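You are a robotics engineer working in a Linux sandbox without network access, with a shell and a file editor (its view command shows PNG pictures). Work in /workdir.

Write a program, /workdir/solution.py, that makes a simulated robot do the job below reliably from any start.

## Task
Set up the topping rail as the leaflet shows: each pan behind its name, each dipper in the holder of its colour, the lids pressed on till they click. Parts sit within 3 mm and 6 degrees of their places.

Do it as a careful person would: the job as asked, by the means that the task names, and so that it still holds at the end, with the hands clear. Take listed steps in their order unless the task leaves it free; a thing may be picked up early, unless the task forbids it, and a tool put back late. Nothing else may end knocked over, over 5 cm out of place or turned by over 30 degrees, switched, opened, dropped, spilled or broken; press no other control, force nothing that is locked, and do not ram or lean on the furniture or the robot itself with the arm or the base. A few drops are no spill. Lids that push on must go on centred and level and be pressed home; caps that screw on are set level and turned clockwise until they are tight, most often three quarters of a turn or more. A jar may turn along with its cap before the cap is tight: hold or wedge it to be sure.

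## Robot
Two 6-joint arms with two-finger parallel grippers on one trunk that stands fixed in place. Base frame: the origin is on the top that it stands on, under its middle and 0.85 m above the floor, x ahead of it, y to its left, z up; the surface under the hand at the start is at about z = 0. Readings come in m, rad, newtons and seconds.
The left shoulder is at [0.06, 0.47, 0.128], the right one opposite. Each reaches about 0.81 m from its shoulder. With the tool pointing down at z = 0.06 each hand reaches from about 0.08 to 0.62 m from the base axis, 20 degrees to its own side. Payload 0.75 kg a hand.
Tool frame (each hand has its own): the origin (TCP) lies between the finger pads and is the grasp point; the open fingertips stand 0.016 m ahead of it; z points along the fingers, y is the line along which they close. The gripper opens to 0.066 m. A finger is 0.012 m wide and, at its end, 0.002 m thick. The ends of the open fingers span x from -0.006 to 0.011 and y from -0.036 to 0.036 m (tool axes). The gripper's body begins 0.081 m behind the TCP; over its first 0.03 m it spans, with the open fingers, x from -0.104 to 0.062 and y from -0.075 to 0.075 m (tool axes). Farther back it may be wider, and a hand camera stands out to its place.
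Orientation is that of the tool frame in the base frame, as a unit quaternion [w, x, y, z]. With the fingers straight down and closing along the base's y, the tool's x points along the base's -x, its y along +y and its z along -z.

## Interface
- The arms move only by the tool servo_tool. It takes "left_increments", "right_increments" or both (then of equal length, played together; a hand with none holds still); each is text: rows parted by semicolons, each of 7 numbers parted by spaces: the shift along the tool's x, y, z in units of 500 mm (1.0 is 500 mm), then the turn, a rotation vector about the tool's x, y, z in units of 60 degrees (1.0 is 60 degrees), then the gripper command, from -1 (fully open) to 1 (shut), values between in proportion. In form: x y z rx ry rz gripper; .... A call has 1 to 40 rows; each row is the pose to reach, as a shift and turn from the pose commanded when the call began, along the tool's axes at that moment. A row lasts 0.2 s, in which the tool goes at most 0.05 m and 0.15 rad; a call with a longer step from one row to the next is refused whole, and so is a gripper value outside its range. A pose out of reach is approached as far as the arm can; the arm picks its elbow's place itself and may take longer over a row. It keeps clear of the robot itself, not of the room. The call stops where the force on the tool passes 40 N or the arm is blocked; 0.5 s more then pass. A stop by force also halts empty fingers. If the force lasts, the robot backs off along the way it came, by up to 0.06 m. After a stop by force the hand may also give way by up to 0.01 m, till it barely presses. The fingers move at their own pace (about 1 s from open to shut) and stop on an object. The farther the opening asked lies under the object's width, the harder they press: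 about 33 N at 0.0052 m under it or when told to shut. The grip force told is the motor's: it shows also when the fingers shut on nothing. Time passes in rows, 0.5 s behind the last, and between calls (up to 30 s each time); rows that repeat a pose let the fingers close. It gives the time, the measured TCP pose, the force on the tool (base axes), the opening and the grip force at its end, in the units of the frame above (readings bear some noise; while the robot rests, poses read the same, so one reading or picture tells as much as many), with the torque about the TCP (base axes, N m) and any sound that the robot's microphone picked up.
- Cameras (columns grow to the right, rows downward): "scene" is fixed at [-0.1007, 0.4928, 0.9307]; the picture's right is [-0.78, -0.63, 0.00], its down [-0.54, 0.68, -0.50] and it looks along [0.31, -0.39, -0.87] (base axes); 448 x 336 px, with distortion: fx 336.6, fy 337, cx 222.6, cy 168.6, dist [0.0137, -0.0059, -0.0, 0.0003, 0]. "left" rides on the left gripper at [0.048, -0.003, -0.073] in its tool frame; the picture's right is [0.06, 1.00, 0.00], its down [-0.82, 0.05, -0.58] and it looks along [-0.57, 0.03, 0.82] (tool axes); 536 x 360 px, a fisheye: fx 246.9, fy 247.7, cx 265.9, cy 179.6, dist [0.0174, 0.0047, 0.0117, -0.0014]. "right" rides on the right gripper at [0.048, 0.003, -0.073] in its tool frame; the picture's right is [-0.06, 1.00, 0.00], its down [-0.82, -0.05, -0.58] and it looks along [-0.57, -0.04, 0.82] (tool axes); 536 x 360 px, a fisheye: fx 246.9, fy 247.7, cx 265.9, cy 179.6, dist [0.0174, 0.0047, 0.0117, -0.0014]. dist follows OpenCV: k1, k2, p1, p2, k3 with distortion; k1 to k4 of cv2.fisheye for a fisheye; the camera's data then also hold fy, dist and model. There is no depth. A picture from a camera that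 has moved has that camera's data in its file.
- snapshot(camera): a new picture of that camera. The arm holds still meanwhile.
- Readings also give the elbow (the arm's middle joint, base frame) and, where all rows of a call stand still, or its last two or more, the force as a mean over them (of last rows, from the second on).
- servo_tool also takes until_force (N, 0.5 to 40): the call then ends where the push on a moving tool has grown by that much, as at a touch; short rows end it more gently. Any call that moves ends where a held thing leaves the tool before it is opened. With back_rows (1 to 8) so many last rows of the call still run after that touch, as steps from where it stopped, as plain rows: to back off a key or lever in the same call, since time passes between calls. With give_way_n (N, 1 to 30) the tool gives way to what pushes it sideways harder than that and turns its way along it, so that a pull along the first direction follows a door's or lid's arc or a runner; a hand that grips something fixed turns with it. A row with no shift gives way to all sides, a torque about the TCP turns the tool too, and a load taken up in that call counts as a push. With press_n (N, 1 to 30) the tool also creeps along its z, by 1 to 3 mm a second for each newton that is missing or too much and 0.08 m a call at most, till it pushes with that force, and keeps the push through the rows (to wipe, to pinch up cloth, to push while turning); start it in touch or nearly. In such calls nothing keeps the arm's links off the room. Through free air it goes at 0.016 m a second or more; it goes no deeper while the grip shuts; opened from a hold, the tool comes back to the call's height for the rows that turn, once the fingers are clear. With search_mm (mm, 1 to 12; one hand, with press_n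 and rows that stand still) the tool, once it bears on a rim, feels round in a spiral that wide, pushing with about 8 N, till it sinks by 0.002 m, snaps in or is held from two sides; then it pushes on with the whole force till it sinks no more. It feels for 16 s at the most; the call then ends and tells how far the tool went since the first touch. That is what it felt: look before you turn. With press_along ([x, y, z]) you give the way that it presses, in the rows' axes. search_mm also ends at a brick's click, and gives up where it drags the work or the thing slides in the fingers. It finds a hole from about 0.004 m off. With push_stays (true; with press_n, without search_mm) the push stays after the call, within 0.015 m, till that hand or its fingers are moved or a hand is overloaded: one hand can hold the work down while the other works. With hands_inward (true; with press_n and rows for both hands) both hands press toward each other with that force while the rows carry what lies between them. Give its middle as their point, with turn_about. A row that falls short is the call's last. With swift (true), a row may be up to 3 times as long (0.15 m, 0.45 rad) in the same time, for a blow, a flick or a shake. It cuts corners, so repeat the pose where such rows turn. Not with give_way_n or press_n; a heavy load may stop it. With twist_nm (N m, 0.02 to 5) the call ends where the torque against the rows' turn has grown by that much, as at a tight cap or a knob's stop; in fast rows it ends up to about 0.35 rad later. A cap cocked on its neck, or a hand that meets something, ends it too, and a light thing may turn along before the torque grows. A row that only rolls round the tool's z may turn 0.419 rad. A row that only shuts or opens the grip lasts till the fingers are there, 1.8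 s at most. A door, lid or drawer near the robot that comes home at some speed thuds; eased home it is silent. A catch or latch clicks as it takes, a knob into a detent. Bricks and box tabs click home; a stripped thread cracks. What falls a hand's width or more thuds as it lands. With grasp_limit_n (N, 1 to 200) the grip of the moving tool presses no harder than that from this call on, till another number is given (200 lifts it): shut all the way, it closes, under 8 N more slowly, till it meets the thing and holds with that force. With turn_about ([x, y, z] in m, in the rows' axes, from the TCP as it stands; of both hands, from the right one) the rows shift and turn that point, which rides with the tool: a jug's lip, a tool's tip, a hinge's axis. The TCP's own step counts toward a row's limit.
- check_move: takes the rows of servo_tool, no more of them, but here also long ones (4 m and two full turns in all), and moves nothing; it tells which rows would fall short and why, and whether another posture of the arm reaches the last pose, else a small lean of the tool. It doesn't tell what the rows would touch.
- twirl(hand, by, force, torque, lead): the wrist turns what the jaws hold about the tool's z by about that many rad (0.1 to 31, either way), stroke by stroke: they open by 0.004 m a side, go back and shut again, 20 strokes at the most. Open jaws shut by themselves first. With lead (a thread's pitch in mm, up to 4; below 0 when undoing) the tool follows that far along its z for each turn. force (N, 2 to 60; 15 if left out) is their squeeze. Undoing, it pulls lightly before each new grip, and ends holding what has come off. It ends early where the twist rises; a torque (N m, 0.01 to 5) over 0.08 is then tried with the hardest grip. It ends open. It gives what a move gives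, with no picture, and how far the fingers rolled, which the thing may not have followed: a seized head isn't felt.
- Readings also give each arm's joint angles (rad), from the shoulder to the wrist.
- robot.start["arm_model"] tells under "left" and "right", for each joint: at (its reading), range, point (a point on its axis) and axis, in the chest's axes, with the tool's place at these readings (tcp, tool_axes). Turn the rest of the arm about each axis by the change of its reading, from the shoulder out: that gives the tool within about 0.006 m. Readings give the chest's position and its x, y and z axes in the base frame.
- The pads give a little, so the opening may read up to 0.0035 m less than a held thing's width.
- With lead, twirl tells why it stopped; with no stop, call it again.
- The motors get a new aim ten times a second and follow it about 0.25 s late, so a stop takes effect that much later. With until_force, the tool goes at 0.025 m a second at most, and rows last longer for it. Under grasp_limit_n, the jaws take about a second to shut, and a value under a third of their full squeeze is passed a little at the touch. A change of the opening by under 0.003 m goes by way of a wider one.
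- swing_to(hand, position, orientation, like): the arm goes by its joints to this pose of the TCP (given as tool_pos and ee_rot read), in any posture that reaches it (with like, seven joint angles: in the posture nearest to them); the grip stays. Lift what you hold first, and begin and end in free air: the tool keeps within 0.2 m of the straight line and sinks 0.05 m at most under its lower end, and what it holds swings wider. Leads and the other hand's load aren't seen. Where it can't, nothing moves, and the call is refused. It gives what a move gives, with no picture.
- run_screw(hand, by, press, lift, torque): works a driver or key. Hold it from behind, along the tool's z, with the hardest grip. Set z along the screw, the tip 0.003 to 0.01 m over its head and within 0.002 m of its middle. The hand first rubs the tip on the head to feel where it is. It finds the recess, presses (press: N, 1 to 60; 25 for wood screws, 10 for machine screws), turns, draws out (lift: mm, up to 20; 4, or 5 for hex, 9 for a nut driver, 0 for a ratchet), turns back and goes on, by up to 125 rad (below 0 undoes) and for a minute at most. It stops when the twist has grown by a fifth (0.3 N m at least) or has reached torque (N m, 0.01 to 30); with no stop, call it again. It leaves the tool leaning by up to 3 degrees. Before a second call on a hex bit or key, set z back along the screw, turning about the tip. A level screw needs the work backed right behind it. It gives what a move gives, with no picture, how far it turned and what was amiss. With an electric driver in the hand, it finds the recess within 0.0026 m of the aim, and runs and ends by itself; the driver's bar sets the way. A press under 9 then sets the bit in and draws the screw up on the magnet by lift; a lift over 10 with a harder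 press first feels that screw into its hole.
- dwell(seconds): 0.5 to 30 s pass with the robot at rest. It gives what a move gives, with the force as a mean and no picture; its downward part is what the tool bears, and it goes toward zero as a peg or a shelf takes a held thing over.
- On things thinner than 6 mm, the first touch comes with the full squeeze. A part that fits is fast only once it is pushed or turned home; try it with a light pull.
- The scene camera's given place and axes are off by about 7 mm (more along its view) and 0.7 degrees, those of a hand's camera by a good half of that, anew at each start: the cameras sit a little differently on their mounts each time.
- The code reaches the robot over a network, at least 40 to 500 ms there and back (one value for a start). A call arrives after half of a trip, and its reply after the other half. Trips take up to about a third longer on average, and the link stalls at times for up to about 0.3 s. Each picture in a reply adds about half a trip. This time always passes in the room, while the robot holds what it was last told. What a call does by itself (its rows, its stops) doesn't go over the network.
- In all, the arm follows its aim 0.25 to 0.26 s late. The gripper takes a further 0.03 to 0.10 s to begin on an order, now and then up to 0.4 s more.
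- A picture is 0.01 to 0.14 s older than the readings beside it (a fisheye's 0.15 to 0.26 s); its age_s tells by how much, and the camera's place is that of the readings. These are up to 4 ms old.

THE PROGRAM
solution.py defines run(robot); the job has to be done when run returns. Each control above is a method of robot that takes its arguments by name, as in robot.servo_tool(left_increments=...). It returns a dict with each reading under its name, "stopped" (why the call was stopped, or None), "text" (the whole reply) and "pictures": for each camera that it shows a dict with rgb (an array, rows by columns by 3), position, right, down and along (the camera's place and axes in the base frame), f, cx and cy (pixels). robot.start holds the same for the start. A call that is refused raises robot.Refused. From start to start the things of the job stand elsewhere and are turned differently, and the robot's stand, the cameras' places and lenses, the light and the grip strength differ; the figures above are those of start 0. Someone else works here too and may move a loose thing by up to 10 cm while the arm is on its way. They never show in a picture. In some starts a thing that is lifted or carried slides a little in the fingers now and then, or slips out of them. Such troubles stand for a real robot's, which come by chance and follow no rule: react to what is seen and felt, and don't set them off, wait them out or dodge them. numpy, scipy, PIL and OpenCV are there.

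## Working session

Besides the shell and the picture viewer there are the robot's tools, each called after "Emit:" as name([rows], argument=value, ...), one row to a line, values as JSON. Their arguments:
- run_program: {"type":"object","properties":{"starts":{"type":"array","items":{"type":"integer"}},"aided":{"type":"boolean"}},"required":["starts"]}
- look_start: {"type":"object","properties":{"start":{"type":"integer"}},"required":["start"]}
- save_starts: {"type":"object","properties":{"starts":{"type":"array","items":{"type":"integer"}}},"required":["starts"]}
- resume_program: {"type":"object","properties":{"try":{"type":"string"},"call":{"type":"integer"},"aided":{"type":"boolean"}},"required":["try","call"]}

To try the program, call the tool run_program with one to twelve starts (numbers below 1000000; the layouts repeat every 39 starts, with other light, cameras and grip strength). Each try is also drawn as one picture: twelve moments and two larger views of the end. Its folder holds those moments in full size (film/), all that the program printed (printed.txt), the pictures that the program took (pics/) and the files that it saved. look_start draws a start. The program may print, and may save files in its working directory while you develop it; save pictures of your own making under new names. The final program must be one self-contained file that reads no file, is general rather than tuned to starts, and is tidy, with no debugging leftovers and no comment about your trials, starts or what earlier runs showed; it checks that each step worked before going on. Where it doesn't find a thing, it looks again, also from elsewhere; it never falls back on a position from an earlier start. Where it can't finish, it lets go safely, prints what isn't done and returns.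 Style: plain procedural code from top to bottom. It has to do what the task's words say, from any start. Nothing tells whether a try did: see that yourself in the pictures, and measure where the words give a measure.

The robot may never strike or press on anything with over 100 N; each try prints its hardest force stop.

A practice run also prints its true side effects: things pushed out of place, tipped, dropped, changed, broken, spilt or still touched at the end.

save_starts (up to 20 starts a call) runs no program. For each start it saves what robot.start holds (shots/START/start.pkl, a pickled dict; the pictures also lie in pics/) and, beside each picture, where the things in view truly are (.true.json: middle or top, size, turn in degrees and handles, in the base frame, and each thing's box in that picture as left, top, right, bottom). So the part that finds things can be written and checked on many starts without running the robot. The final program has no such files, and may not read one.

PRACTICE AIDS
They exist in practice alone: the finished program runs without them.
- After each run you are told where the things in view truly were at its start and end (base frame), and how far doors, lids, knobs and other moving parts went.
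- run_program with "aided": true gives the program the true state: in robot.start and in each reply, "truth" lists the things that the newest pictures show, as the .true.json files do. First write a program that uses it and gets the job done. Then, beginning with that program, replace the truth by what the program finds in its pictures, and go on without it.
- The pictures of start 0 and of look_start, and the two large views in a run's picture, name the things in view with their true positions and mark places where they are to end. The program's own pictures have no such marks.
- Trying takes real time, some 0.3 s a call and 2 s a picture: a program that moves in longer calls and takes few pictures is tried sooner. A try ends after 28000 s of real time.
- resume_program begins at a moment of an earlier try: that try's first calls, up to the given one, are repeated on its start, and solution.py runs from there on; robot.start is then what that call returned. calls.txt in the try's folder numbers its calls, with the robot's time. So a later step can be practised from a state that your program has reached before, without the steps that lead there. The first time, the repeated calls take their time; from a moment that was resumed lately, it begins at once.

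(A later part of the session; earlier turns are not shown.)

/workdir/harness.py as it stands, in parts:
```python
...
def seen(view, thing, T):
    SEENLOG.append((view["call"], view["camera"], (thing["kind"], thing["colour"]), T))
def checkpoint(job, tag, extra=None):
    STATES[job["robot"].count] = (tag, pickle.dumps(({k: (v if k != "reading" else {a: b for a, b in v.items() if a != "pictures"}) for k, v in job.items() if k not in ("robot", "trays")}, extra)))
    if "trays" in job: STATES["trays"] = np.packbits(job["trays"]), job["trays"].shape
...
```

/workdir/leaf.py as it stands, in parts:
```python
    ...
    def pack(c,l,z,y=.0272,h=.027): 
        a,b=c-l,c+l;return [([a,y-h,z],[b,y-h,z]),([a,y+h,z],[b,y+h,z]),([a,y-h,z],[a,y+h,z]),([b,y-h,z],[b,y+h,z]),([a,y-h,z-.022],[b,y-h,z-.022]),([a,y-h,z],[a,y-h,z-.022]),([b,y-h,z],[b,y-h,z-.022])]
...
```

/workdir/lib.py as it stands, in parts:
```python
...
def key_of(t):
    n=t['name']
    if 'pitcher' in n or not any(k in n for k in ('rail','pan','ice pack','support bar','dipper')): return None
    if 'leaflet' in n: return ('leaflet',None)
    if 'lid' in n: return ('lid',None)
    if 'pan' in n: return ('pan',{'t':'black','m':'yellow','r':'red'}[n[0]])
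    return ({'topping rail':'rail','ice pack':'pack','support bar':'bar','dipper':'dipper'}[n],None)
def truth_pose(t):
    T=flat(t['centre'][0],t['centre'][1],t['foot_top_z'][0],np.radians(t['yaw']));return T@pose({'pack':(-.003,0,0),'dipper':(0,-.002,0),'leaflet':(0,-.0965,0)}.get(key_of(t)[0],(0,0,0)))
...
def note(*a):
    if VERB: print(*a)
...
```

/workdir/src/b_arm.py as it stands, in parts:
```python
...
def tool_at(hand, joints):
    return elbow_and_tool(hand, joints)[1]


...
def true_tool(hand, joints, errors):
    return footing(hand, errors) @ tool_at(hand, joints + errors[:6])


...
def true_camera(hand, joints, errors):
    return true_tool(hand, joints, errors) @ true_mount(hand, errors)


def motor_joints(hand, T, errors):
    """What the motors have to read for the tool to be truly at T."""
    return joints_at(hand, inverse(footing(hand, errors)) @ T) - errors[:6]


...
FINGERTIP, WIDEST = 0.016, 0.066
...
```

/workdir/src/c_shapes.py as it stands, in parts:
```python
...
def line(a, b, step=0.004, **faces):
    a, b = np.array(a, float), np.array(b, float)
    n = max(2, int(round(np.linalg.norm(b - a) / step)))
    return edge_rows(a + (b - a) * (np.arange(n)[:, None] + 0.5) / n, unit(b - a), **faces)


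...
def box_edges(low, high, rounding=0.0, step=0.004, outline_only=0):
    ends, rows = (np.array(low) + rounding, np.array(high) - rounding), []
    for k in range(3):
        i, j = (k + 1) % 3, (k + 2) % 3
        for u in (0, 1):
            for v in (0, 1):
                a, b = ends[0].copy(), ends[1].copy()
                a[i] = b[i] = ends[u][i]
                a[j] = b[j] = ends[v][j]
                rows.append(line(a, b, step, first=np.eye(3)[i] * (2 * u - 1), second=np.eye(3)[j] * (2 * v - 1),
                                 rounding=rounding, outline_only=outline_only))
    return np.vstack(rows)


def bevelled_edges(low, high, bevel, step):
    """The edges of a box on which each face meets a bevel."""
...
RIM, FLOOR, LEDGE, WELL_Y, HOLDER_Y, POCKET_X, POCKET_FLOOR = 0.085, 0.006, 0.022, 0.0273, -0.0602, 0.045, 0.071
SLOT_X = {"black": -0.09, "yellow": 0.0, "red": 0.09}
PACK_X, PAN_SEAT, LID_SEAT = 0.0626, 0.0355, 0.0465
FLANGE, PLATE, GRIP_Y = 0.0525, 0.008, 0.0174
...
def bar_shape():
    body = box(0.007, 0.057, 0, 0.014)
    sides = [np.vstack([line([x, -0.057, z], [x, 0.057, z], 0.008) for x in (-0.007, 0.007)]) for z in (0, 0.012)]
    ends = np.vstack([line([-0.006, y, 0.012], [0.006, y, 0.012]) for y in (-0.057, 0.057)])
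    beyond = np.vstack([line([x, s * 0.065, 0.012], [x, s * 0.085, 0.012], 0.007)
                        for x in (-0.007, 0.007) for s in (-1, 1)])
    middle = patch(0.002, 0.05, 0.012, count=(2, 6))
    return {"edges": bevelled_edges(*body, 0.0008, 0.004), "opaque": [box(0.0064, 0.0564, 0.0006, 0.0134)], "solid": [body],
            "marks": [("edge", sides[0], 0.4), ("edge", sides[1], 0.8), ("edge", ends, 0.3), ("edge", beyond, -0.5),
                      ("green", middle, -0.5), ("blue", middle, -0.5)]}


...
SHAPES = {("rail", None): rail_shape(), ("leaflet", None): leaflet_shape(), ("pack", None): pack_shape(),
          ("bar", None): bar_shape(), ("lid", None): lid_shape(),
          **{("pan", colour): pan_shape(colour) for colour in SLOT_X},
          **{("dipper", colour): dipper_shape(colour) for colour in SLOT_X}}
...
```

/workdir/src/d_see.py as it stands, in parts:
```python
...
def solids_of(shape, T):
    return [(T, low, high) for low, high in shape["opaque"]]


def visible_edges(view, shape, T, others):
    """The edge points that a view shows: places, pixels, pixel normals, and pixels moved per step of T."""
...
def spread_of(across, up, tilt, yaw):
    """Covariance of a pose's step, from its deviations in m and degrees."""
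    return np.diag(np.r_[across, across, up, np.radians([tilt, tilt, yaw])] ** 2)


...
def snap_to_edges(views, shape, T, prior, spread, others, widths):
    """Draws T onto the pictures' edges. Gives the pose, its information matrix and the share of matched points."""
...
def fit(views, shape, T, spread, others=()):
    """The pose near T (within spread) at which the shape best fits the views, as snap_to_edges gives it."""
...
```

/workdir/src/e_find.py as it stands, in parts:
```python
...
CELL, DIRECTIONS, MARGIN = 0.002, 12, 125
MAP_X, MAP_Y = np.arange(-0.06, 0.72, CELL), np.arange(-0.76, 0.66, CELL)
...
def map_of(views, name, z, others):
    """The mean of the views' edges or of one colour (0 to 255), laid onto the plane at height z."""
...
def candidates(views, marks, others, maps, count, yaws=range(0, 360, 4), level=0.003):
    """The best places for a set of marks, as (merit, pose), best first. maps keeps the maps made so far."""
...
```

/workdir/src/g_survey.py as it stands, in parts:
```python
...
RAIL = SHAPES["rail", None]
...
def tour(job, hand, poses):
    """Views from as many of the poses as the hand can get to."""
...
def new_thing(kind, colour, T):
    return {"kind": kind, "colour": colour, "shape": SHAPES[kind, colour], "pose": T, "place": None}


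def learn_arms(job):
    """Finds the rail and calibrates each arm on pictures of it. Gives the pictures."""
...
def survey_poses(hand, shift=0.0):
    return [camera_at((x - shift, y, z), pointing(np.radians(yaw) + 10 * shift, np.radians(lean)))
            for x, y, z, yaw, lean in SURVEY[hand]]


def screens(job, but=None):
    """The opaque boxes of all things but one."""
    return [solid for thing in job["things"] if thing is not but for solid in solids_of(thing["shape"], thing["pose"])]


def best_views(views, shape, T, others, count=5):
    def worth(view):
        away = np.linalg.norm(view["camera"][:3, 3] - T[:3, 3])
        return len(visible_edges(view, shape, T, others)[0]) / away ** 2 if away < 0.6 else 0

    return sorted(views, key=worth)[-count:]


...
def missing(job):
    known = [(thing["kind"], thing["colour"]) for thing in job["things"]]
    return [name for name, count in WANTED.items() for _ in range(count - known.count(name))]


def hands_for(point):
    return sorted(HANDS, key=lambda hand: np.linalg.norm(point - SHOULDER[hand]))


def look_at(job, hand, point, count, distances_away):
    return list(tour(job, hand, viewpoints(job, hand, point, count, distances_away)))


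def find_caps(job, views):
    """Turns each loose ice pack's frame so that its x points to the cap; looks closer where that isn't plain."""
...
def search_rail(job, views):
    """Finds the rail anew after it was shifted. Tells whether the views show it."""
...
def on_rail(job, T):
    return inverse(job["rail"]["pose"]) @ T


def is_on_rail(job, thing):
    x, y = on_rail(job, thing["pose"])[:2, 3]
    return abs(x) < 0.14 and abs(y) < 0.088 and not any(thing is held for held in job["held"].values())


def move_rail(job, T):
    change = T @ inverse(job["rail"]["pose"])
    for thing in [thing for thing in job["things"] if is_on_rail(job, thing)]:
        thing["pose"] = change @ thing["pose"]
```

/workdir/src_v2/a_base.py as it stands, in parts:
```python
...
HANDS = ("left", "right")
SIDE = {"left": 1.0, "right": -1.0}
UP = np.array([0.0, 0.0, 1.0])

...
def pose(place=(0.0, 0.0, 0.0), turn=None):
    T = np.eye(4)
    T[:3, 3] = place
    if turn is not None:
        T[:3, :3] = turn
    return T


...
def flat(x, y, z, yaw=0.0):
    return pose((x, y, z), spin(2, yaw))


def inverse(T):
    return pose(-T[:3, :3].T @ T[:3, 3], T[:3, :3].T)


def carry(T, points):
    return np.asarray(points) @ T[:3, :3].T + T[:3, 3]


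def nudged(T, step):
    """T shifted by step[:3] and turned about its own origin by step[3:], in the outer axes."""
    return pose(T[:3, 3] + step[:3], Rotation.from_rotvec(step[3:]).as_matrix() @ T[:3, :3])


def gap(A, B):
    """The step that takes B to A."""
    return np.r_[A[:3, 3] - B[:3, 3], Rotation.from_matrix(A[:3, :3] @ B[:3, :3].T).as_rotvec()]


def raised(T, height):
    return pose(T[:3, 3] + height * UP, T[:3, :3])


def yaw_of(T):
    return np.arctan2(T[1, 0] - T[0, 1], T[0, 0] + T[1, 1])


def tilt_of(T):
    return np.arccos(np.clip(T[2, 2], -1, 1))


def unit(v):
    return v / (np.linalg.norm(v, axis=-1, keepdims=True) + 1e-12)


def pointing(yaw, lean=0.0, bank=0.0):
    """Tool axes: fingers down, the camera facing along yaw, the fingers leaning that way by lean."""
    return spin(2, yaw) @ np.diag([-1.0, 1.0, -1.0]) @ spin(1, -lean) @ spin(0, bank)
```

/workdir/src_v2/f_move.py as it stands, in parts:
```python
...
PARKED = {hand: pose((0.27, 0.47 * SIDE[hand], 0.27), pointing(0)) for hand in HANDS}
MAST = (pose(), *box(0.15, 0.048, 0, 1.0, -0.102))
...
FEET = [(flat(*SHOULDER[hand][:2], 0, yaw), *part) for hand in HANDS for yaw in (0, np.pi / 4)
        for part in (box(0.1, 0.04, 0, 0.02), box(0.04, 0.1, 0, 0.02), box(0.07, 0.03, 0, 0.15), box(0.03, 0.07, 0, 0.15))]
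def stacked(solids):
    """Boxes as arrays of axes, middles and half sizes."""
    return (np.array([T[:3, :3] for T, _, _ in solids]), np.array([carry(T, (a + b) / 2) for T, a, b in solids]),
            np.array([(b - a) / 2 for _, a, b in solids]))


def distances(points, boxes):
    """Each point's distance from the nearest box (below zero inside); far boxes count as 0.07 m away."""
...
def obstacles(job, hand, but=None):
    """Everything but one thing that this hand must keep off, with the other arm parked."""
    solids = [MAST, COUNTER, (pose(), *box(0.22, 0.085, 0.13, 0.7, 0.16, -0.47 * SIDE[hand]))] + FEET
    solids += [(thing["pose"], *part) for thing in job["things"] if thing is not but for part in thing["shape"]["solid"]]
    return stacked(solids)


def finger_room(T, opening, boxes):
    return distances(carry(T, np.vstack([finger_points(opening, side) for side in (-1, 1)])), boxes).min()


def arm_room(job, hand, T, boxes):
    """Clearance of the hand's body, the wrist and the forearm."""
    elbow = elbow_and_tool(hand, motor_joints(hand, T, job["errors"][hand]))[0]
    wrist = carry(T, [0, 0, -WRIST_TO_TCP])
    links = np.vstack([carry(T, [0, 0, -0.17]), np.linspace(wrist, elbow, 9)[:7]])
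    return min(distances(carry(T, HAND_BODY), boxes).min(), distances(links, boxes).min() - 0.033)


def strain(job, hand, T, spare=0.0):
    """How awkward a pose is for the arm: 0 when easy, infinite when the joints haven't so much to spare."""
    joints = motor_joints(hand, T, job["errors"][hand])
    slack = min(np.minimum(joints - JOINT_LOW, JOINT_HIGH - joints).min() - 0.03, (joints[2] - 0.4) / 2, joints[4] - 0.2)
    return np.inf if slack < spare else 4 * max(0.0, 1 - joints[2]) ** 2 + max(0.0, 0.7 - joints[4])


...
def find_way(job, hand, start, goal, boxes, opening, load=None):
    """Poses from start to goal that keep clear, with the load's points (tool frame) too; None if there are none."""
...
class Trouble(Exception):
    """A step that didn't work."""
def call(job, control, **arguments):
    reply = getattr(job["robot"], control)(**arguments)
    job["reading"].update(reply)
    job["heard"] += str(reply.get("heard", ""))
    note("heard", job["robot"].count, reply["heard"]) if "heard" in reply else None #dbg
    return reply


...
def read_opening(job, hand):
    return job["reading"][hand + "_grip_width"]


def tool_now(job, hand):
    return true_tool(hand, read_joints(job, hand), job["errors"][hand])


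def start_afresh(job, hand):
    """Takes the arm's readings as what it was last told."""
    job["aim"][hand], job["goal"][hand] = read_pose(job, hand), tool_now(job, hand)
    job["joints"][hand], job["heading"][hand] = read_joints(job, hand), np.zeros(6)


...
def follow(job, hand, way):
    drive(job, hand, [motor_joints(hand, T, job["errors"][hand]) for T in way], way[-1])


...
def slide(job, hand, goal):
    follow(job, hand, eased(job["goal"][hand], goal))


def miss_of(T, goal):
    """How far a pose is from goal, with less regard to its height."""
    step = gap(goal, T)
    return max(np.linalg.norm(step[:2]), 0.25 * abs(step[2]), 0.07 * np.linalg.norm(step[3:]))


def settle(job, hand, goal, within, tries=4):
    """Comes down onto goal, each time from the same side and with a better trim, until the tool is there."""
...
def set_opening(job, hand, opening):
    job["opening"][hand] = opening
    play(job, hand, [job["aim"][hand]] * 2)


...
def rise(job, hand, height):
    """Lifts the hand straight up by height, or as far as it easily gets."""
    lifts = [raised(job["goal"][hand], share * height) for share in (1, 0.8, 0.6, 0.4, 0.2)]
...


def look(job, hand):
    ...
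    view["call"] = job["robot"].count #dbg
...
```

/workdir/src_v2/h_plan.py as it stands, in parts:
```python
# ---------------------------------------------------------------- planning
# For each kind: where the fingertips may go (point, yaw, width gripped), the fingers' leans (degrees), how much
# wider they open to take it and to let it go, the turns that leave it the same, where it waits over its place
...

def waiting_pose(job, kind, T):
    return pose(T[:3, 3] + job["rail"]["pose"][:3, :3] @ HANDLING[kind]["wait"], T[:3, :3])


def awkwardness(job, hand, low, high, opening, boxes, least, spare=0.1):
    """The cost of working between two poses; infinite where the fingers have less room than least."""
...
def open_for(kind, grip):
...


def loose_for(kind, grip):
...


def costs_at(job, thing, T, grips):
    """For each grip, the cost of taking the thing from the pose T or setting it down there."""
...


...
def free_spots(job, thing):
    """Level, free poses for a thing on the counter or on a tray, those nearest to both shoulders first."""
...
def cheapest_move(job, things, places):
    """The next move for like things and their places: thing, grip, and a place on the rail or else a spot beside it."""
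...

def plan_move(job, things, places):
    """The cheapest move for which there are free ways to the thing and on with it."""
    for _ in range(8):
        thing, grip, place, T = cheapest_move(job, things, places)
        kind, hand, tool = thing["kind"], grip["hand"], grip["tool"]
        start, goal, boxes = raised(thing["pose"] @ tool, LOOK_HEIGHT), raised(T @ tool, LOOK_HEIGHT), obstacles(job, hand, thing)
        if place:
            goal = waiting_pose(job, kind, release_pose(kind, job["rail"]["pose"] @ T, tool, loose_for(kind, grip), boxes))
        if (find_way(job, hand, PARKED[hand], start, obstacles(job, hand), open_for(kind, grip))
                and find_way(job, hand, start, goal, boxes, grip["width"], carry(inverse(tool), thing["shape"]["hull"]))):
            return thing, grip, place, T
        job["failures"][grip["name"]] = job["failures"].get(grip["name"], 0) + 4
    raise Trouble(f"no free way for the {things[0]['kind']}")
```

```bash
cd /workdir && cat > ed.py <<'E'
def sub(f,a,b):
    s=open('/workdir/src/'+f).read();assert s.count(a)==1,(f,s.count(a),a);open('/workdir/src/'+f,'w').write(s.replace(a,b))
def fn(f,name,new):
    """replace a top-level function (new may be '' or hold several)"""
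    import re
    s=open('/workdir/src/'+f).read();m=re.search(r'^def %s\(.*?(?=^\S|\Z)'%name,s,re.S|re.M);assert m,(f,name)
    tail='\n\n\n' if m.end()<len(s) or s.endswith('\n\n') else '\n'
    open('/workdir/src/'+f,'w').write(s[:m.start()]+(new.strip('\n')+tail if new.strip() else '')+s[m.end():])
E
python3 - <<'E'
from ed import *
sub('c_shapes.py','rows.append(line(a, b, step, first','rows.append(line(a, b, np.broadcast_to(step, 3)[k], first')
sub('c_shapes.py','bevelled_edges(*body, 0.0008, 0.004)','bevelled_edges(*body, 0.0008, (0.0016, 0.005, 0.004))')
# ---- motion
fn('f_move.py','play','''
def rows_text(job, hand, poses):
    grip = np.clip(1 - 2 * job["opening"][hand] / WIDEST, -1, 1)
    steps = [gap(inverse(job["aim"][hand]) @ T, pose()) for T in poses]
    text = ";".join(" ".join(f"{v:.5f}" for v in (*s[:3] / 0.5, *np.degrees(s[3:]) / 60, grip)) for s in steps)
    return {hand + "_increments": text}


def in_reach(job, hand, way):
    """Asks the robot whether the hand can go this way from where it is."""
    picked = np.unique(np.linspace(0, len(way) - 1, 40).round().astype(int))
    rows = rows_text(job, hand, [tool_at(hand, motor_joints(hand, way[k], job["errors"][hand])) for k in picked])
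    text = job["robot"].check_move(**rows)["text"]
    note("REACH", text) if "short" in text else None #dbg
    return "short" not in text


def play(job, hand, aims):
    """Sends the motors through these poses."""
    rows, last = [], job["aim"][hand]
    for aim in aims:
        step = gap(aim, last)
        count = int(max(np.linalg.norm(step[:3]) / 0.048, np.linalg.norm(step[3:]) / 0.145)) + 1
        rows += [nudged(last, step * (k + 1) / count) for k in range(count)]
        last = aim
    for first in range(0, len(rows), 20):
        reply = call(job, "servo_tool", **rows_text(job, hand, rows[first:first + 20]))
        job["aim"][hand] = rows[first:first + 20][-1]
        if reply["stopped"] or "out of reach" in reply["text"]:
            note("STOP", job["robot"].count, hand, reply["stopped"], [line for line in reply["text"].splitlines() if "out of reach" in line]) #dbg
            start_afresh(job, hand)
            raise Trouble(f"the {hand} arm was stopped: {reply['stopped'] or 'out of reach'}")
''')
fn('f_move.py','go','''
def park(job, hand):
    if job["goal"][hand] is not PARKED[hand]:
        go(job, hand, PARKED[hand])


def go(job, hand, goal):
    """Takes a hand to a pose round whatever is in the way, after parking the other one."""
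    if goal is not PARKED[hand]:
        park(job, OTHER[hand])
    held = job["held"][hand]
    load = carry(held["in_hand"], held["shape"]["hull"]) if held else None
    way = find_way(job, hand, job["goal"][hand], goal, obstacles(job, hand, held), read_opening(job, hand), load)
    if way is None:
        raise Trouble(f"no free way for the {hand} hand")
    joints, above = (motor_joints(hand, T, job["errors"][hand]) for T in (goal, raised(goal, 0.001)))
    job["side"][hand], job["trim"][hand] = np.where(above < joints, -1, 1), np.zeros(6)
    last = gap(([job["goal"][hand]] + way)[-2], goal)
    follow(job, hand, way[:-1] + [nudged(goal, share * last) for share in (0.4, 0.12)] + [goal, goal])
    note("  went", job["robot"].count, gap(goal, tool_now(job, hand)) * 1e3) if held else None #dbg
''')
sub('a_base.py','SIDE = {"left": 1.0, "right": -1.0}\n','SIDE, OTHER = {"left": 1.0, "right": -1.0}, {"left": "right", "right": "left"}\n')
# ---- survey
fn('g_survey.py','search','''
def search(job, views, least, level=0.003):
    """Adds the missing things that the views show at this level with at least this score. Gives doubtful places."""
    maps, doubtful = {}, []
    for kind, colour in dict.fromkeys(missing(job)):
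        shape, others, found = SHAPES[kind, colour], screens(job), []
        taken = [(thing["pose"], *part) for thing in job["things"] for part in thing["shape"]["opaque"]]
        if level < 0.01:
            taken += [(thing["pose"], low - 0.02 * UP, high + 0.02 * UP) for thing in job["things"]
                      for low, high in thing["shape"]["solid"] if not (job["lost"] and thing is job["rail"])]
        taken = stacked([MAST] + FEET + taken)
        for merit, T in candidates(views, shape["marks"], solids_of(RAIL, job["rail"]["pose"]), maps, 25, level=level):
            if (merit < 0.5 or len(found) > 5 or distances(carry(T, shape["core"]), taken).min() < -0.004
                    or level > 0.01 and not is_on_rail(job, {"pose": T})):
                continue
            tilt = 3 if kind == "pack" or job["lost"] else 0.5
            spread = spread_of(0.003, 0.003, tilt, 6 if kind in ("dipper", "leaflet") else 3)
            T, _, share = fit(best_views(views, shape, T, others), shape, T, spread, others)
            note("  cand", kind, colour, T[:3, 3] * 1e3, round(np.degrees(yaw_of(T))), "%.2f %.2f" % (merit, share)) #dbg
            found.append((merit + share + 0.35 * (kind == "leaflet"), T))
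        for score, T in sorted(found, key=lambda entry: -entry[0]):
            twin = any(np.linalg.norm(thing["pose"][:3, 3] - T[:3, 3]) < 0.02 for thing in job["things"])
            if twin or (kind, colour) not in missing(job):
                continue
            if score > least:
                note("found", kind, colour, T[:3, 3] * 1e3, round(np.degrees(yaw_of(T))), "tilt %.1f" % np.degrees(tilt_of(T)), "%.2f" % score) #dbg
                job["things"].append(new_thing(kind, colour, T))
            elif score > 1.2:
                doubtful.append((score, T[:3, 3]))
    return [point for _, point in sorted(doubtful, key=lambda entry: -entry[0])]


def search_closely(job, views, level=0.003):
    """Takes what the views show plainly, and looks closer at the doubtful places before it takes any more."""
    for point in search(job, views, 1.65, level)[:2 + len(missing(job))]:
        views += look_at(job, hands_for(point)[0], point, 3, (0.2, 0.25))
    search(job, views, 1.45, level)
''')
# ---- plan
s=open('src/h_plan.py').read()
a=s.index('# For each kind');b=s.index('def waiting_pose')
s=s[:a]+'''# For each kind: where it may be gripped (point, yaw, width) and how far past that point the fingertips go, the fingers'
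# leans (degrees), how much wider they are before and after (a pan is held from inside, so narrower), the turns that
# leave it the same, where it waits over its place (in the rail's axes), how high over it it is lined up, and how closely.

ACROSS_X, ACROSS_Y = (np.pi / 2, -np.pi / 2), (0.0, np.pi)
HANDLING = {
    "pack": {"grips": [((x, 0, 0.01), yaw, 0.0536) for x in (-0.035, 0.035) for yaw in ACROSS_Y], "depth": 0.0,
             "leans": (0, 8, 16, 24, 32), "open": 0.012, "loose": 0.005, "turns": (0.0,),
             "wait": (0, 0, 0.098), "near": 0.02, "within": 0.0009},
    "bar": {"grips": [((0, y, 0.004), yaw, 0.014) for y in (-0.024, -0.012, 0, 0.012, 0.024) for yaw in ACROSS_X],
            "depth": 0.0, "leans": (0, 12, 24, 36), "open": 0.016, "loose": 0.01, "turns": ACROSS_Y,
            "wait": (0, 0, 0.036), "near": 0.019, "within": 0.0005},
    "pan": {"grips": [((0, 0, FLANGE), yaw, 0.051) for yaw in ACROSS_X], "depth": 0.0135,
            "leans": (0, 10, 20, 30), "open": -0.013, "loose": -0.013, "turns": ACROSS_Y,
            "wait": (0, 0, 0.072), "near": 0.012, "within": 0.0007},
    "lid": {"grips": [((0, 0, 0.012), yaw, 0.0128) for yaw in ACROSS_X] + [((0, 0, 0.012), yaw, 0.0386) for yaw in ACROSS_Y],
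            "depth": 0.0, "leans": (0, 12, 24, 36), "open": 0.018, "loose": 0.012, "turns": ACROSS_Y,
            "wait": (0, 0, 0.05), "near": 0.013, "within": 0.0007},
    "dipper": {"grips": [((0, GRIP_Y, 0.104), yaw, 0.0152) for yaw in ACROSS_X]
               + [((0, GRIP_Y, 0.104), yaw, 0.01) for yaw in ACROSS_Y], "depth": 0.012,
               "leans": (0, 15, 30, 45, 60), "open": 0.018, "loose": 0.014, "turns": (0.0,),
               "wait": (0, -0.012, 0.032), "near": 0.016, "within": 0.0007}}
LOOK_HEIGHT, TRAY = 0.055, 0.006


def grips_of(job, kind, banks=(0,)):
    """The ways to hold a thing: the hand, the tool's pose in the thing's frame, the width gripped and a cost."""
    rules = HANDLING[kind]
    leans = np.radians(sorted({s * lean for lean in rules["leans"] for s in (-1, 1)}))
    for (point, yaw, width), lean, bank, hand in product(rules["grips"], leans, np.radians(banks), HANDS):
        lift = 0.006 * abs(np.sin(lean)) + 0.2 * width * abs(np.sin(bank))
        tool = pose(point + lift * UP, pointing(yaw, lean, bank)) @ pose((-0.0025, 0, rules["depth"] - FINGERTIP))
        name = (kind, hand, point, yaw, lean, bank)
        cost = (3 if lean > 0 else 1.5) * lean ** 2 + (12 * abs(point[1] * np.sin(yaw) + 0.012) if kind == "bar" else 0)
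        yield {"name": name, "hand": hand, "tool": tool, "width": width, "cost": cost + job["failures"].get(name, 0)}


def release_pose(kind, seat, tool, opening, boxes):
    """The tool's pose for letting a thing go. An ice pack is too deep for the fingers: its far end is set down first."""
    if kind != "pack":
        return seat @ tool
    away = np.array([-np.sign(carry(tool, [0, 0, FINGERTIP])[0]), 0, 0])
    edge = away * 0.0505 + 0.004 * UP
    for angle in np.radians(np.arange(0, 26, 0.5)):
        turn = Rotation.from_rotvec(angle * np.cross(UP, away)).as_matrix()
        T = seat @ pose(edge + 0.0006 * away, turn) @ pose(-edge) @ tool
        if finger_room(T, opening, boxes) > 0.001:
            break
    return T


'''+s[b:]
open('src/h_plan.py','w').write(s)
fn('h_plan.py','plan_move','''
def plan_move(job, things, places):
    """The cheapest move for which there are free ways, within the arm's reach, to the thing and on with it."""
    for _ in range(25):
        thing, grip, place, T = cheapest_move(job, things, places)
        kind, hand, tool = thing["kind"], grip["hand"], grip["tool"]
        boxes, first, last = obstacles(job, hand, thing), thing["pose"] @ tool, T @ tool
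        start, goal = raised(first, LOOK_HEIGHT), raised(last, LOOK_HEIGHT)
        if place:
            last = release_pose(kind, job["rail"]["pose"] @ T, tool, loose_for(kind, grip), boxes)
            goal = waiting_pose(job, kind, last)
        park(job, OTHER[hand])
        there = find_way(job, hand, job["goal"][hand], start, obstacles(job, hand), open_for(kind, grip))
        onward = find_way(job, hand, start, goal, boxes, grip["width"], carry(inverse(tool), thing["shape"]["hull"]))
        if there and onward and in_reach(job, hand, there[::2] + [start, raised(first, -0.006), start]
                                         + onward[::2] + [goal, raised(last, -0.006)]):
            return thing, grip, place, T
        job["failures"][grip["name"]] = job["failures"].get(grip["name"], 0) + 4
    raise Trouble(f"no free way for the {things[0]['kind']}")
''')
sub('f_move.py','''    picked = np.unique(np.linspace(0, len(way) - 1, 40).round().astype(int))
    rows = rows_text(job, hand, [tool_at(hand, motor_joints(hand, way[k], job["errors"][hand])) for k in picked])
''','''    rows = rows_text(job, hand, [tool_at(hand, motor_joints(hand, T, job["errors"][hand])) for T in way])
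''')
sub('h_plan.py','''in_reach(job, hand, there[::2] + [start, raised(first, -0.006), start]
                                         + onward[::2] + [goal, raised(last, -0.006)]):''','''in_reach(job, hand, there[::1 + len(there) // 12] + [start, raised(first, -0.006), start]
                                         + onward[::1 + len(onward) // 12] + [goal, raised(last, -0.006)]):''')
E
cat > src/i_work.py <<'E'


# ---------------------------------------------------------------- keeping track of things

SEEN = 0.52


def tool_in(job, view):
    return true_tool(view["hand"], view["joints"], job["errors"][view["hand"]])


def unplace(thing):
    if thing["place"]:
        thing["place"]["done"], thing["place"] = False, None


def forget(job, thing):
    """Notes that a thing has to be looked for."""
    note("FORGET", thing["kind"], thing["colour"], thing["pose"][:3, 3] * 1e3) #dbg
    job["lost"].append(thing)
    unplace(thing)
    if thing is not job["rail"]:
        job["things"] = [other for other in job["things"] if other is not thing]


def check_surroundings(job, view, target):
    """Makes sure that the rail and the loose things near the target are still where they were."""
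    for thing in job["things"]:
        shape, T, others = thing["shape"], thing["pose"], screens(job, thing)
        if (thing is not target and thing["kind"] != "leaflet" and (thing is job["rail"] or not is_on_rail(job, thing))
                and np.linalg.norm((view["camera"] - T)[:3, 3]) < 0.33 and len(visible_edges(view, shape, T, others)[0]) > 35
                and snap_to_edges([view], shape, T, T, spread_of(0.0015, 0.001, 0.5, 1), others, (2.0, 1.3, 1.0))[2] < 0.42):
            forget(job, thing)
    if job["lost"]:
        raise Trouble("something was moved")


def locate(job, thing, view, guess):
    """Measures where a thing stands, near a guess."""
    spread = spread_of(0.003, 0.0006, 1 if thing["kind"] == "pack" else 0.4, 3)
    T, _, share = fit([view], thing["shape"], guess, spread, screens(job, thing))
    note("locate", thing["kind"], view["call"], "%.2f" % share, gap(T, guess) * 1e3, T[:3, 3] * 1e3) #dbg
    seen(view, thing, T) #dbg
    if share < SEEN:
        forget(job, thing)
        raise Trouble(f"the {thing['kind']} isn't where it was")
    thing["pose"] = T


def is_holding(job, hand):
    """Whether the fingers are kept from going where they were told to."""
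    return job["held"][hand] is not None and abs(read_opening(job, hand) - job["opening"][hand]) > 0.004


def measure_hold(job, view, doubt):
    """Measures how the hand holds its thing; doubt scales how far it may have shifted. Tells whether it shows."""
    hand, tool = view["hand"], tool_in(job, view)
    thing = job["held"][hand]
    known, shape, others = tool @ thing["in_hand"], thing["shape"], screens(job, thing)
    arm = known[:3, 3] - carry(tool, [0, 0, FINGERTIP - 0.004])
    J = np.block([[tool[:3, :3], np.cross(tool[:3, :3].T, arm).T], [np.zeros((3, 3)), tool[:3, :3]]])
    sway = 0.08 if thing["grip"]["name"][-1] else 0.008
    usual, slid = [0.001, 0.0004, 0.0008, sway, 0.012, 0.008], [0.005, 0.0006, 0.005, sway + 0.02, 0.15, 0.03]
    T, _, share = fit([view], shape, known, doubt ** 2 * J @ np.diag(usual) ** 2 @ J.T, others)
    note("hold", thing["kind"], view["call"], "%.2f" % share, gap(inverse(tool) @ T, thing["in_hand"]) * 1e3) #dbg
    other, _, other_share = fit([view], shape, known, J @ np.diag(slid) ** 2 @ J.T, others)
    if other_share > share + 0.08:
        T, share = other, other_share
        note("SLID", thing["kind"], view["call"], "%.2f" % share, gap(inverse(tool) @ T, thing["in_hand"]) * 1e3) #dbg
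    seen(view, thing, T) #dbg
    thing["pose"] = T
    if share > SEEN:
        thing["in_hand"] = inverse(tool) @ T
    return share > SEEN and is_holding(job, hand)


def check_hold(job, view, doubt):
    if not measure_hold(job, view, doubt):
        raise Trouble(f"the {job['held'][view['hand']]['kind']} isn't in the hand as it should be")


def rail_in(job, view):
    """The rail's pose as this view shows it, so that the camera's own errors drop out; None if it isn't there."""
    known = job["rail"]["pose"]
    level = flat(*known[:2, 3], 0, yaw_of(known))
    T, _, share = fit([view], RAIL, level, spread_of(0.002, 0.0007, 0.15, 0.6), screens(job, job["rail"]))
    note("rail", view["call"], "%.2f" % share, gap(T, level) * 1e3) #dbg
    seen(view, job["rail"], T) #dbg
    return T if share > 0.5 else None


def find_rail_while_holding(job, hand):
    """Looks for the rail from higher up, without tipping what the hand holds."""
    rise(job, hand, 0.08)
    top, views = job["goal"][hand], []
    for x, y in ((0, 0), (0, 0.07), (0, -0.07), (-0.07, 0), (0.04, 0)):
        T = nudged(top, np.array([x, y, 0, 0, 0, 0]))
        if strain(job, hand, T, 0.05) < np.inf and arm_room(job, hand, T, obstacles(job, hand)) > 0.02:
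            slide(job, hand, T)
            views.append(look(job, hand))
            job["held"][hand]["pose"] = T @ job["held"][hand]["in_hand"]
            if search_rail(job, views):
                return
    forget(job, job["rail"])
    raise Trouble("the rail isn't where it was")


def views_of_rail(job, hand, seat):
    """Views of a seat on the rail from several sides, their cameras set right by the rail that they show."""
    views = [look(job, hand)] + look_at(job, hand, carry(job["rail"]["pose"] @ seat, [0, 0, 0.02]), 3, (0.17, 0.23))
    rails = [(view, T) for view in views if (T := rail_in(job, view)) is not None]
    if len(rails) < min(2, len(views)):
        forget(job, job["rail"])
        raise Trouble("the rail isn't where it was")
    move_rail(job, rails[-1][1])
    return [dict(view, camera=job["rail"]["pose"] @ inverse(T) @ view["camera"]) for view, T in rails]


def inspect(job, thing, views, seat):
    """Measures how a thing lies near its seat (given in the rail's frame). Tells whether it shows there."""
    shape, others = thing["shape"], screens(job, thing)
    seated, _, share = fit(views, shape, job["rail"]["pose"] @ seat, spread_of(0.003, 0.0003, 0.15, 2.5), others)
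    free, _, free_share = fit(views, shape, raised(seated, 0.004), spread_of(0.003, 0.004, 4, 3), others)
    thing["pose"] = free if free_share > share + 0.05 and free[2, 3] > seated[2, 3] + 0.0015 else seated
    note("RESULT", thing["kind"], views[-1]["call"], len(views), "%.2f" % share, gap(on_rail(job, seated), seat) * 1e3, "%.2f" % free_share, gap(on_rail(job, free), seat) * 1e3) #dbg
    for view in views: seen(view, thing, true_camera(view["hand"], view["joints"], job["errors"][view["hand"]]) @ inverse(view["camera"]) @ thing["pose"]) #dbg
    return max(share, free_share) > SEEN


# ---------------------------------------------------------------- taking and setting down

OVER = 0.028


def take(job, thing, grip):
    hand, tool, known, kind = grip["hand"], grip["tool"], thing["pose"], thing["kind"]
    checkpoint(job, "take") #dbg
    go(job, hand, raised(known @ tool, LOOK_HEIGHT))
    set_opening(job, hand, open_for(kind, grip))
    for _ in range(4):
        view = look(job, hand)
        locate(job, thing, view, known)
        check_surroundings(job, view, thing)
        if miss_of(tool_in(job, view), raised(thing["pose"] @ tool, OVER)) < 0.0015:
            break
        settle(job, hand, raised(thing["pose"] @ tool, OVER), 0.001)
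    slide(job, hand, thing["pose"] @ tool)
    note("  down", gap(job["goal"][hand], tool_now(job, hand)) * 1e3) #dbg
    view = look(job, hand)
    locate(job, thing, view, thing["pose"])
    if np.linalg.norm(gap(tool_in(job, view), thing["pose"] @ tool)[:3]) > 0.005:
        raise Trouble(f"the fingers didn't get to the {kind}")
    set_opening(job, hand, WIDEST if kind == "pan" else 0.0)
    note("shut", read_opening(job, hand), job["reading"][hand + "_finger_force"]) #dbg
    if abs(read_opening(job, hand) - grip["width"] + 0.001) > (0.008 if kind == "pan" else 0.004):
        set_opening(job, hand, open_for(kind, grip))
        raise Trouble(f"the fingers missed the {kind}")
    off_centre = gap(inverse(tool_in(job, view)) @ thing["pose"], inverse(tool))
    thing.update(grip=grip, home=thing["pose"], in_hand=nudged(inverse(tool), off_centre * [1, 0, 1, 0, 1, 0]))
    job["held"][hand] = thing
    slide(job, hand, raised(job["goal"][hand], max(LOOK_HEIGHT, is_on_rail(job, {"pose": known}) * (RIM + 0.015 - known[2, 3]))))
    check_hold(job, look(job, hand), 1.0)


def let_go(job, hand):
    thing = job["held"][hand]
    thing["pose"], job["held"][hand] = tool_now(job, hand) @ thing["in_hand"], None
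    set_opening(job, hand, loose_for(thing["kind"], thing["grip"]))
    slide(job, hand, raised(job["goal"][hand], max(LOOK_HEIGHT, HANDLING[thing["kind"]]["wait"][2] - 0.02)))


def set_down(job, hand, spot):
    """Sets the held thing on the counter."""
    thing = job["held"][hand]
    go(job, hand, raised(spot @ inverse(thing["in_hand"]), LOOK_HEIGHT))
    known = measure_hold(job, look(job, hand), 1.0)
    settle(job, hand, raised(spot @ inverse(thing["in_hand"]), 0.012 if known else 0.03), 0.0015)
    slide(job, hand, raised(spot @ inverse(thing["in_hand"]), -0.0005))
    let_go(job, hand)
    thing["pose"] = spot


# ---------------------------------------------------------------- setting into the rail

# Where a thing is aimed (in the rail's axes) on its first try and on the ones after it.
SHIFTS = np.array([(0, 0), (0, 0), (0.6, 0), (-0.6, 0), (0, 0.6), (0, -0.6)]) * 1e-3


def tool_for(job, hand, seat):
    """The tool's pose for letting the held thing go at a seat (given in the rail's frame)."""
    thing = job["held"][hand]
    kind, opening = thing["kind"], loose_for(thing["kind"], thing["grip"])
    T = release_pose(kind, job["rail"]["pose"] @ seat, inverse(thing["in_hand"]), opening,
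                     obstacles(dict(job, things=[job["rail"]]), hand))
    if awkwardness(job, hand, T, waiting_pose(job, kind, T), opening, obstacles(job, hand, thing), -0.001, 0.0) == np.inf:
        raise Trouble(f"the {kind} can't be set in with this grip")
    return T


def line_up(job, hand, seat):
    """Brings the held thing just over its seat. Tells whether the rail was still there."""
    kind = job["held"][hand]["kind"]
    near, within = HANDLING[kind]["near"], HANDLING[kind]["within"]
    go(job, hand, waiting_pose(job, kind, tool_for(job, hand, seat)))
    for attempt in range(5):
        view = look(job, hand)
        check_hold(job, view, 0.35 if attempt else 0.7)
        rail = rail_in(job, view)
        if rail is None:
            if attempt:
                slide(job, hand, waiting_pose(job, kind, job["goal"][hand]))
            find_rail_while_holding(job, hand)
            return False
        move_rail(job, rail)
        T = tool_for(job, hand, seat)
        note("line up", attempt, gap(raised(T, near), tool_in(job, view)) * 1e3) #dbg
        if miss_of(tool_in(job, view), raised(T, near)) < within * (0.9 + 0.35 * attempt):
            break
        if attempt == 0:
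            settle(job, hand, waiting_pose(job, kind, T), 0.002, 2)
        settle(job, hand, raised(T, near), within)
    return True


def press_lid(job, hand, T):
    """Pushes the held lid down until it clicks. Tells whether it did."""
    job["heard"] = ""
    slide(job, hand, T)
    for _ in range(6):
        note("press", gap(T, tool_now(job, hand)) * 1e3, job["reading"][hand + "_force"], job["heard"]) #dbg
        if "snap" in job["heard"] or job["reading"][hand + "_force"][2] > 28:
            break
        slide(job, hand, raised(job["goal"][hand], -0.004))
    slide(job, hand, T)
    return "snap" in job["heard"]


def lower(job, hand, T):
    """Lowers the held thing into its seat. Tells whether it got there."""
    slide(job, hand, T)
    note("  down", gap(T, tool_now(job, hand)) * 1e3, job["reading"][hand + "_force"]) #dbg
    return gap(tool_now(job, hand), T)[2] < 0.0037


def set_in(job, hand, seat):
    """Sets the held thing into a seat on the rail and lets go of it."""
    kind = job["held"][hand]["kind"]
    checkpoint(job, "set_in", seat) #dbg
    for x, y in SHIFTS:
        aim = pose((x, y, 0)) @ seat
        if line_up(job, hand, aim):
            T = tool_for(job, hand, aim)
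            checkpoint(job, "lined", seat) #dbg
            if (press_lid if kind == "lid" else lower)(job, hand, T):
                look(job, hand) #dbg
                return let_go(job, hand)
            look(job, hand) #dbg
            note("RETRY", kind, job["robot"].count) #dbg
            slide(job, hand, waiting_pose(job, kind, T))
    raise Trouble(f"the {kind} doesn't go into its place")


def drag(job, pack, seat):
    """Slides an ice pack over the well's floor toward its seat, with the fingertips pressed on the end farthest off."""
    goal = job["rail"]["pose"] @ seat
    points = np.array([[x, 0, 0.022] for x in (0, -0.03, 0.03)])
    point = points[np.argmax(np.linalg.norm(carry(goal, points) - carry(pack["pose"], points), axis=1) + [0.001, 0, 0])]
    options = []
    for hand, yaw, lean in product(HANDS, ACROSS_X + ACROSS_Y, np.radians([0, -10, -20, -30])):
        T = pose(carry(pack["pose"], point), pointing(yaw_of(goal) + yaw, lean)) @ pose((-0.0025, 0, -FINGERTIP))
        cost = awkwardness(job, hand, T, raised(T, 0.085), 0.01, obstacles(job, hand, pack), 0.003)
        options.append((cost - lean + 0.3 * (yaw in ACROSS_X), hand, T))
    cost, hand, T = min(options, key=lambda option: option[0])
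    if cost == np.inf:
        raise Trouble("no hand gets at the pack")
    go(job, hand, raised(T, 0.085))
    set_opening(job, hand, 0.01)
    settle(job, hand, raised(T, 0.015), 0.0015)
    slide(job, hand, raised(T, -0.005))
    for _ in range(12):
        view = look(job, hand)
        rail = rail_in(job, view)
        if rail is None or np.linalg.norm(gap(job["goal"][hand], tool_now(job, hand))[:2]) > 0.012:
            break
        move_rail(job, rail)
        locate(job, pack, view, pack["pose"])
        miss = (carry(rail @ seat, point) - carry(pack["pose"], point)) * [1, 1, 0]
        note("drag", miss * 1e3, gap(job["goal"][hand], tool_now(job, hand)) * 1e3, job["reading"][hand + "_force"]) #dbg
        if np.linalg.norm(miss) < 0.001:
            break
        slide(job, hand, nudged(job["goal"][hand], np.r_[unit(miss) * min(np.linalg.norm(miss), 0.006), 0, 0, 0]))
    slide(job, hand, tool_now(job, hand))
    slide(job, hand, raised(job["goal"][hand], 0.085))
    return hand
E
cat > src/j_run.py <<'E'


# ---------------------------------------------------------------- the job

PLACES = {"pack": [(None, flat(s * PACK_X, WELL_Y, FLOOR)) for s in (-1, 1)],
          "bar": [(None, flat(s * POCKET_X, WELL_Y, POCKET_FLOOR)) for s in (-1, 1)],
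          "pan": [(colour, flat(x, WELL_Y, PAN_SEAT)) for colour, x in SLOT_X.items()],
          "lid": [(None, flat(x, WELL_Y, PAN_SEAT + LID_SEAT)) for x in SLOT_X.values()],
          "dipper": [(colour, flat(x, HOLDER_Y, LEDGE)) for colour, x in SLOT_X.items()]}


def new_job(robot):
    job = {"robot": robot, "reading": dict(robot.start), "heard": "", "random": np.random.default_rng(0),
           "things": [], "lost": [], "rail": None, "failures": {},
           "held": dict.fromkeys(HANDS), "opening": dict.fromkeys(HANDS, WIDEST),
           "errors": dict.fromkeys(HANDS, np.zeros(17)),
           "places": [{"kind": kind, "colour": colour, "pose": T, "done": False, "tries": 0}
                      for kind in PLACES for colour, T in PLACES[kind]]}
    for name in ("offset", "trim", "side", "heading", "joints", "aim", "goal"):
        job[name] = dict.fromkeys(HANDS, np.zeros(6))
    for hand in HANDS:
        start_afresh(job, hand)
    return job


def search_everywhere(job, views):
    """Searches the counter; for a thing that was lost, the rail too."""
    for level in (0.003, 0.022, 0.035, 0.071, 0.085) if job["lost"] else (0.003,):
        if missing(job):
            search_closely(job, views, level)


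def take_stock(job, views):
    """Looks over the whole counter, from other places again while something is missing."""
    for shift in (0.0, 0.04, -0.03):
        for hand in HANDS[::-1]:
            views += tour(job, hand, survey_poses(hand, shift))
        search_rail(job, views[-8:])
        search_everywhere(job, views)
        if not missing(job):
            break
    job["trays"] = map_of(views, "green", TRAY, screens(job))[0] > 75
    find_caps(job, views)


def find_again(job):
    """Looks round the places where things were lost; if that fails, over the whole counter."""
    views, lost = [], job["lost"]
    for turn, thing in product((0, 1), lost):
        point = np.r_[thing["pose"][:2, 3], 0.03]
        views += look_at(job, hands_for(point)[turn], point, 4, (0.25, 0.35))
        if views and (all(other is not job["rail"] for other in lost) or search_rail(job, views)):
            search_everywhere(job, views)
            if not missing(job):
                find_caps(job, views)
                break
    else:
        job["things"] = [thing for thing in job["things"] if is_on_rail(job, thing) or thing["kind"] == "leaflet"]
        take_stock(job, views)
    job["lost"] = []


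def seat_for(job, kind, T):
    """Where a part is aimed at: packs and pans a little apart from each other, a lid where its pan is."""
    if kind in ("pack", "pan"):
        return pose((0.009 * T[0, 3], 0, 0)) @ T
    if kind == "lid":
        pans = [on_rail(job, thing["pose"]) for thing in job["things"] if thing["kind"] == "pan"]
        pan = min(pans, key=lambda other: np.linalg.norm((other - T)[:3, 3]))
        return flat(*pan[:2, 3], T[2, 3], yaw_of(T) + (yaw_of(pan) - yaw_of(T) + np.pi / 2) % np.pi - np.pi / 2)
    return T


def sits_right(job, thing):
    """Whether a thing is well within the tolerance of its seat; after some tries, the tolerance itself will do."""
    step, margin = gap(on_rail(job, thing["pose"]), thing["seat"]), 0.75 if thing["place"]["tries"] < 3 else 1.0
    return np.linalg.norm(step[:3]) < 0.003 * margin and np.linalg.norm(step[3:]) < np.radians(6) * margin


def check_places(job, hand, newest):
    """Inspects the part just set in and the others of its kind. What doesn't sit right has to be set in again."""
    kind = newest["kind"]
    views = views_of_rail(job, hand, newest["seat"])
    for thing in [thing for thing in job["things"] if thing["kind"] == kind and thing["place"]]:
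        if not inspect(job, thing, views, thing["seat"]) and kind != "lid":
            forget(job, thing)
        elif not sits_right(job, thing) and kind != "lid":
            note("MISPLACED", kind) #dbg
            unplace(thing)


def occupy(place, thing, seat):
    thing.update(place=place, seat=seat)
    place.update(done=True, tries=place["tries"] + 1)


def move_one(job, things, places):
    """Brings one of the things to its place, or nearer to it."""
    for thing, place in product(things, places):
        step = gap(on_rail(job, thing["pose"]), place["pose"])
        if thing["kind"] == "pack" and np.linalg.norm(step[:2]) < 0.06 and step[2] < 0.005:
            seat = place["pose"] @ flat(0, 0, 0, np.pi * (abs(step[5]) > np.pi / 2))
            hand = drag(job, thing, seat)
            occupy(place, thing, seat)
            return check_places(job, hand, thing)
    thing, grip, place, T = plan_move(job, things, places)
    hand = grip["hand"]
    note("MOVE", thing["kind"], hand, "call", job["robot"].count, thing["pose"][:3, 3] * 1e3, "to", T[:3, 3] * 1e3, "tool", grip["tool"][:3, 3] * 1e3, grip["tool"][:3, 2]) #dbg
    job["failures"][grip["name"]] = job["failures"].get(grip["name"], 0) + 0.3
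    take(job, thing, grip)
    if place is None:
        set_down(job, hand, T)
    else:
        set_in(job, hand, seat_for(job, thing["kind"], T))
        occupy(place, thing, T)
        check_places(job, hand, thing)
    job["failures"][grip["name"]] -= 0.3


def free_hands(job):
    """After a step that failed: puts back what a hand still holds, and gets the hands clear."""
    for hand in HANDS:
        thing = job["held"][hand]
        if is_holding(job, hand):
            rise(job, hand, np.clip(RIM + 0.03 - (job["goal"][hand] @ thing["in_hand"])[2, 3], 0.0, 0.1))
            spots = [spot for spot in islice(free_spots(job, thing), 0, 1500, 5)
                     if costs_at(job, thing, spot, [thing["grip"]])[0] < 1]
            if not is_on_rail(job, {"pose": thing["home"]}) and tilt_of(thing["home"]) < 0.1:
                spots.insert(0, flat(*thing["home"][:3, 3], yaw_of(thing["home"])))
            thing["home"] = job["rail"]["pose"]
            if not spots:
                raise Trouble(f"no room to set the {thing['kind']} down")
            set_down(job, hand, spots[0])
        elif thing:
            thing["pose"], job["held"][hand] = tool_now(job, hand) @ thing["in_hand"], None
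            forget(job, thing)
        if job["goal"][hand][2, 3] < 0.16:
            rise(job, hand, 0.17 - job["goal"][hand][2, 3])


def do_step(job, kind):
    """Sets in all parts of one kind. Tells whether that worked."""
    failed = False
    for _ in range(16):
        try:
            if failed:
                free_hands(job)
            if job["lost"]:
                find_again(job)
            places = [place for place in job["places"] if place["kind"] == kind and not place["done"]]
            things = [thing for thing in job["things"] if thing["kind"] == kind and not thing["place"]]
            if not places or len(things) < len(places):
                return not places
            move_one(job, things, places)
            failed = False
        except Trouble as trouble:
            note("TROUBLE", job["robot"].count, trouble) #dbg
            checkpoint(job, "trouble") #dbg
            [look(job, hand) for hand in HANDS if job["goal"][hand] is not PARKED[hand]] #dbg
            print(f"Trying again, as {trouble}.")
            failed = True
    return False


def run(robot):
    job = new_job(robot)
    try:
        take_stock(job, learn_arms(job))
        for kind in PLACES:
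            if not do_step(job, kind):
                break
    except Trouble as trouble:
        print(f"Giving up, as {trouble}.")
    for hand in HANDS:
        try:
            if job["held"][hand]:
                free_hands(job)
            park(job, hand)
        except Trouble as trouble:
            print(f"The {hand} hand isn't parked, as {trouble}.")
    undone = [" ".join(filter(None, (place["colour"], place["kind"]))) for place in job["places"] if not place["done"]]
    print("Not in place: " + ", ".join(undone) + "." if undone else "The rail is set up.")
E
cat > plantest.py <<'E'
from lib import *
import json,lib
lib.VERB=False
WAYS=[]
lib.note=lambda *a:WAYS.append('%.2f'%a[3]) if a[0]=='way' else None
lib.in_reach=lambda *a:True
lib.park=lambda job,h:job['goal'].__setitem__(h,PARKED[h])
def layout(n):
    things=[];trays=np.zeros((len(MAP_X)+2*MARGIN,len(MAP_Y)+2*MARGIN),bool)
    X,Y=np.meshgrid(MAP_X,MAP_Y,indexing='ij')
    for f in glob.glob(f'shots/{n}/pics/*.true.json'):
        for t in json.load(open(f))['things']:
            k=key_of(t)
            if 'topping tray' in t['name']:
                P=carry(inverse(flat(*t['centre'],np.radians(t['yaw']))),np.stack([X,Y,0*X],-1))
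                trays[MARGIN:-MARGIN,MARGIN:-MARGIN]|=(abs(P[...,0])<.135)&(abs(P[...,1])<.155)
            if k is None: continue
            T=truth_pose(t)
            if k[0]=='dipper': k=('dipper',list(SLOT_X)[(n+sum(o['kind']=='dipper' for o in things))%3])
            if all(np.linalg.norm(T[:2,3]-o['pose'][:2,3])>.005 for o in things): things.append(new_thing(*k,T))
    job={'errors':{h:np.zeros(17) for h in HANDS},'things':things,'held':{h:None for h in HANDS},'trays':trays,'failures':{},'goal':dict(PARKED)}
    job['rail']=[t for t in things if t['kind']=='rail'][0]
    if not any(t['kind']=='leaflet' for t in things):
        x=max([.53]+[carry(t['pose'],t['shape']['hull'])[:,0].max()+.03 for t in things if -.15<t['pose'][1,3]<.28])
        things.append(new_thing('leaflet',None,flat(x,.07,0,-np.pi/2)))
    return job
def play_through(job):
    out=[]
    for kind in PLACES:
        todo=[t for t in job['things'] if t['kind']==kind];places=[{'colour':c,'pose':T} for c,T in PLACES[kind]]
        s=kind+':'
        for _ in range(7):
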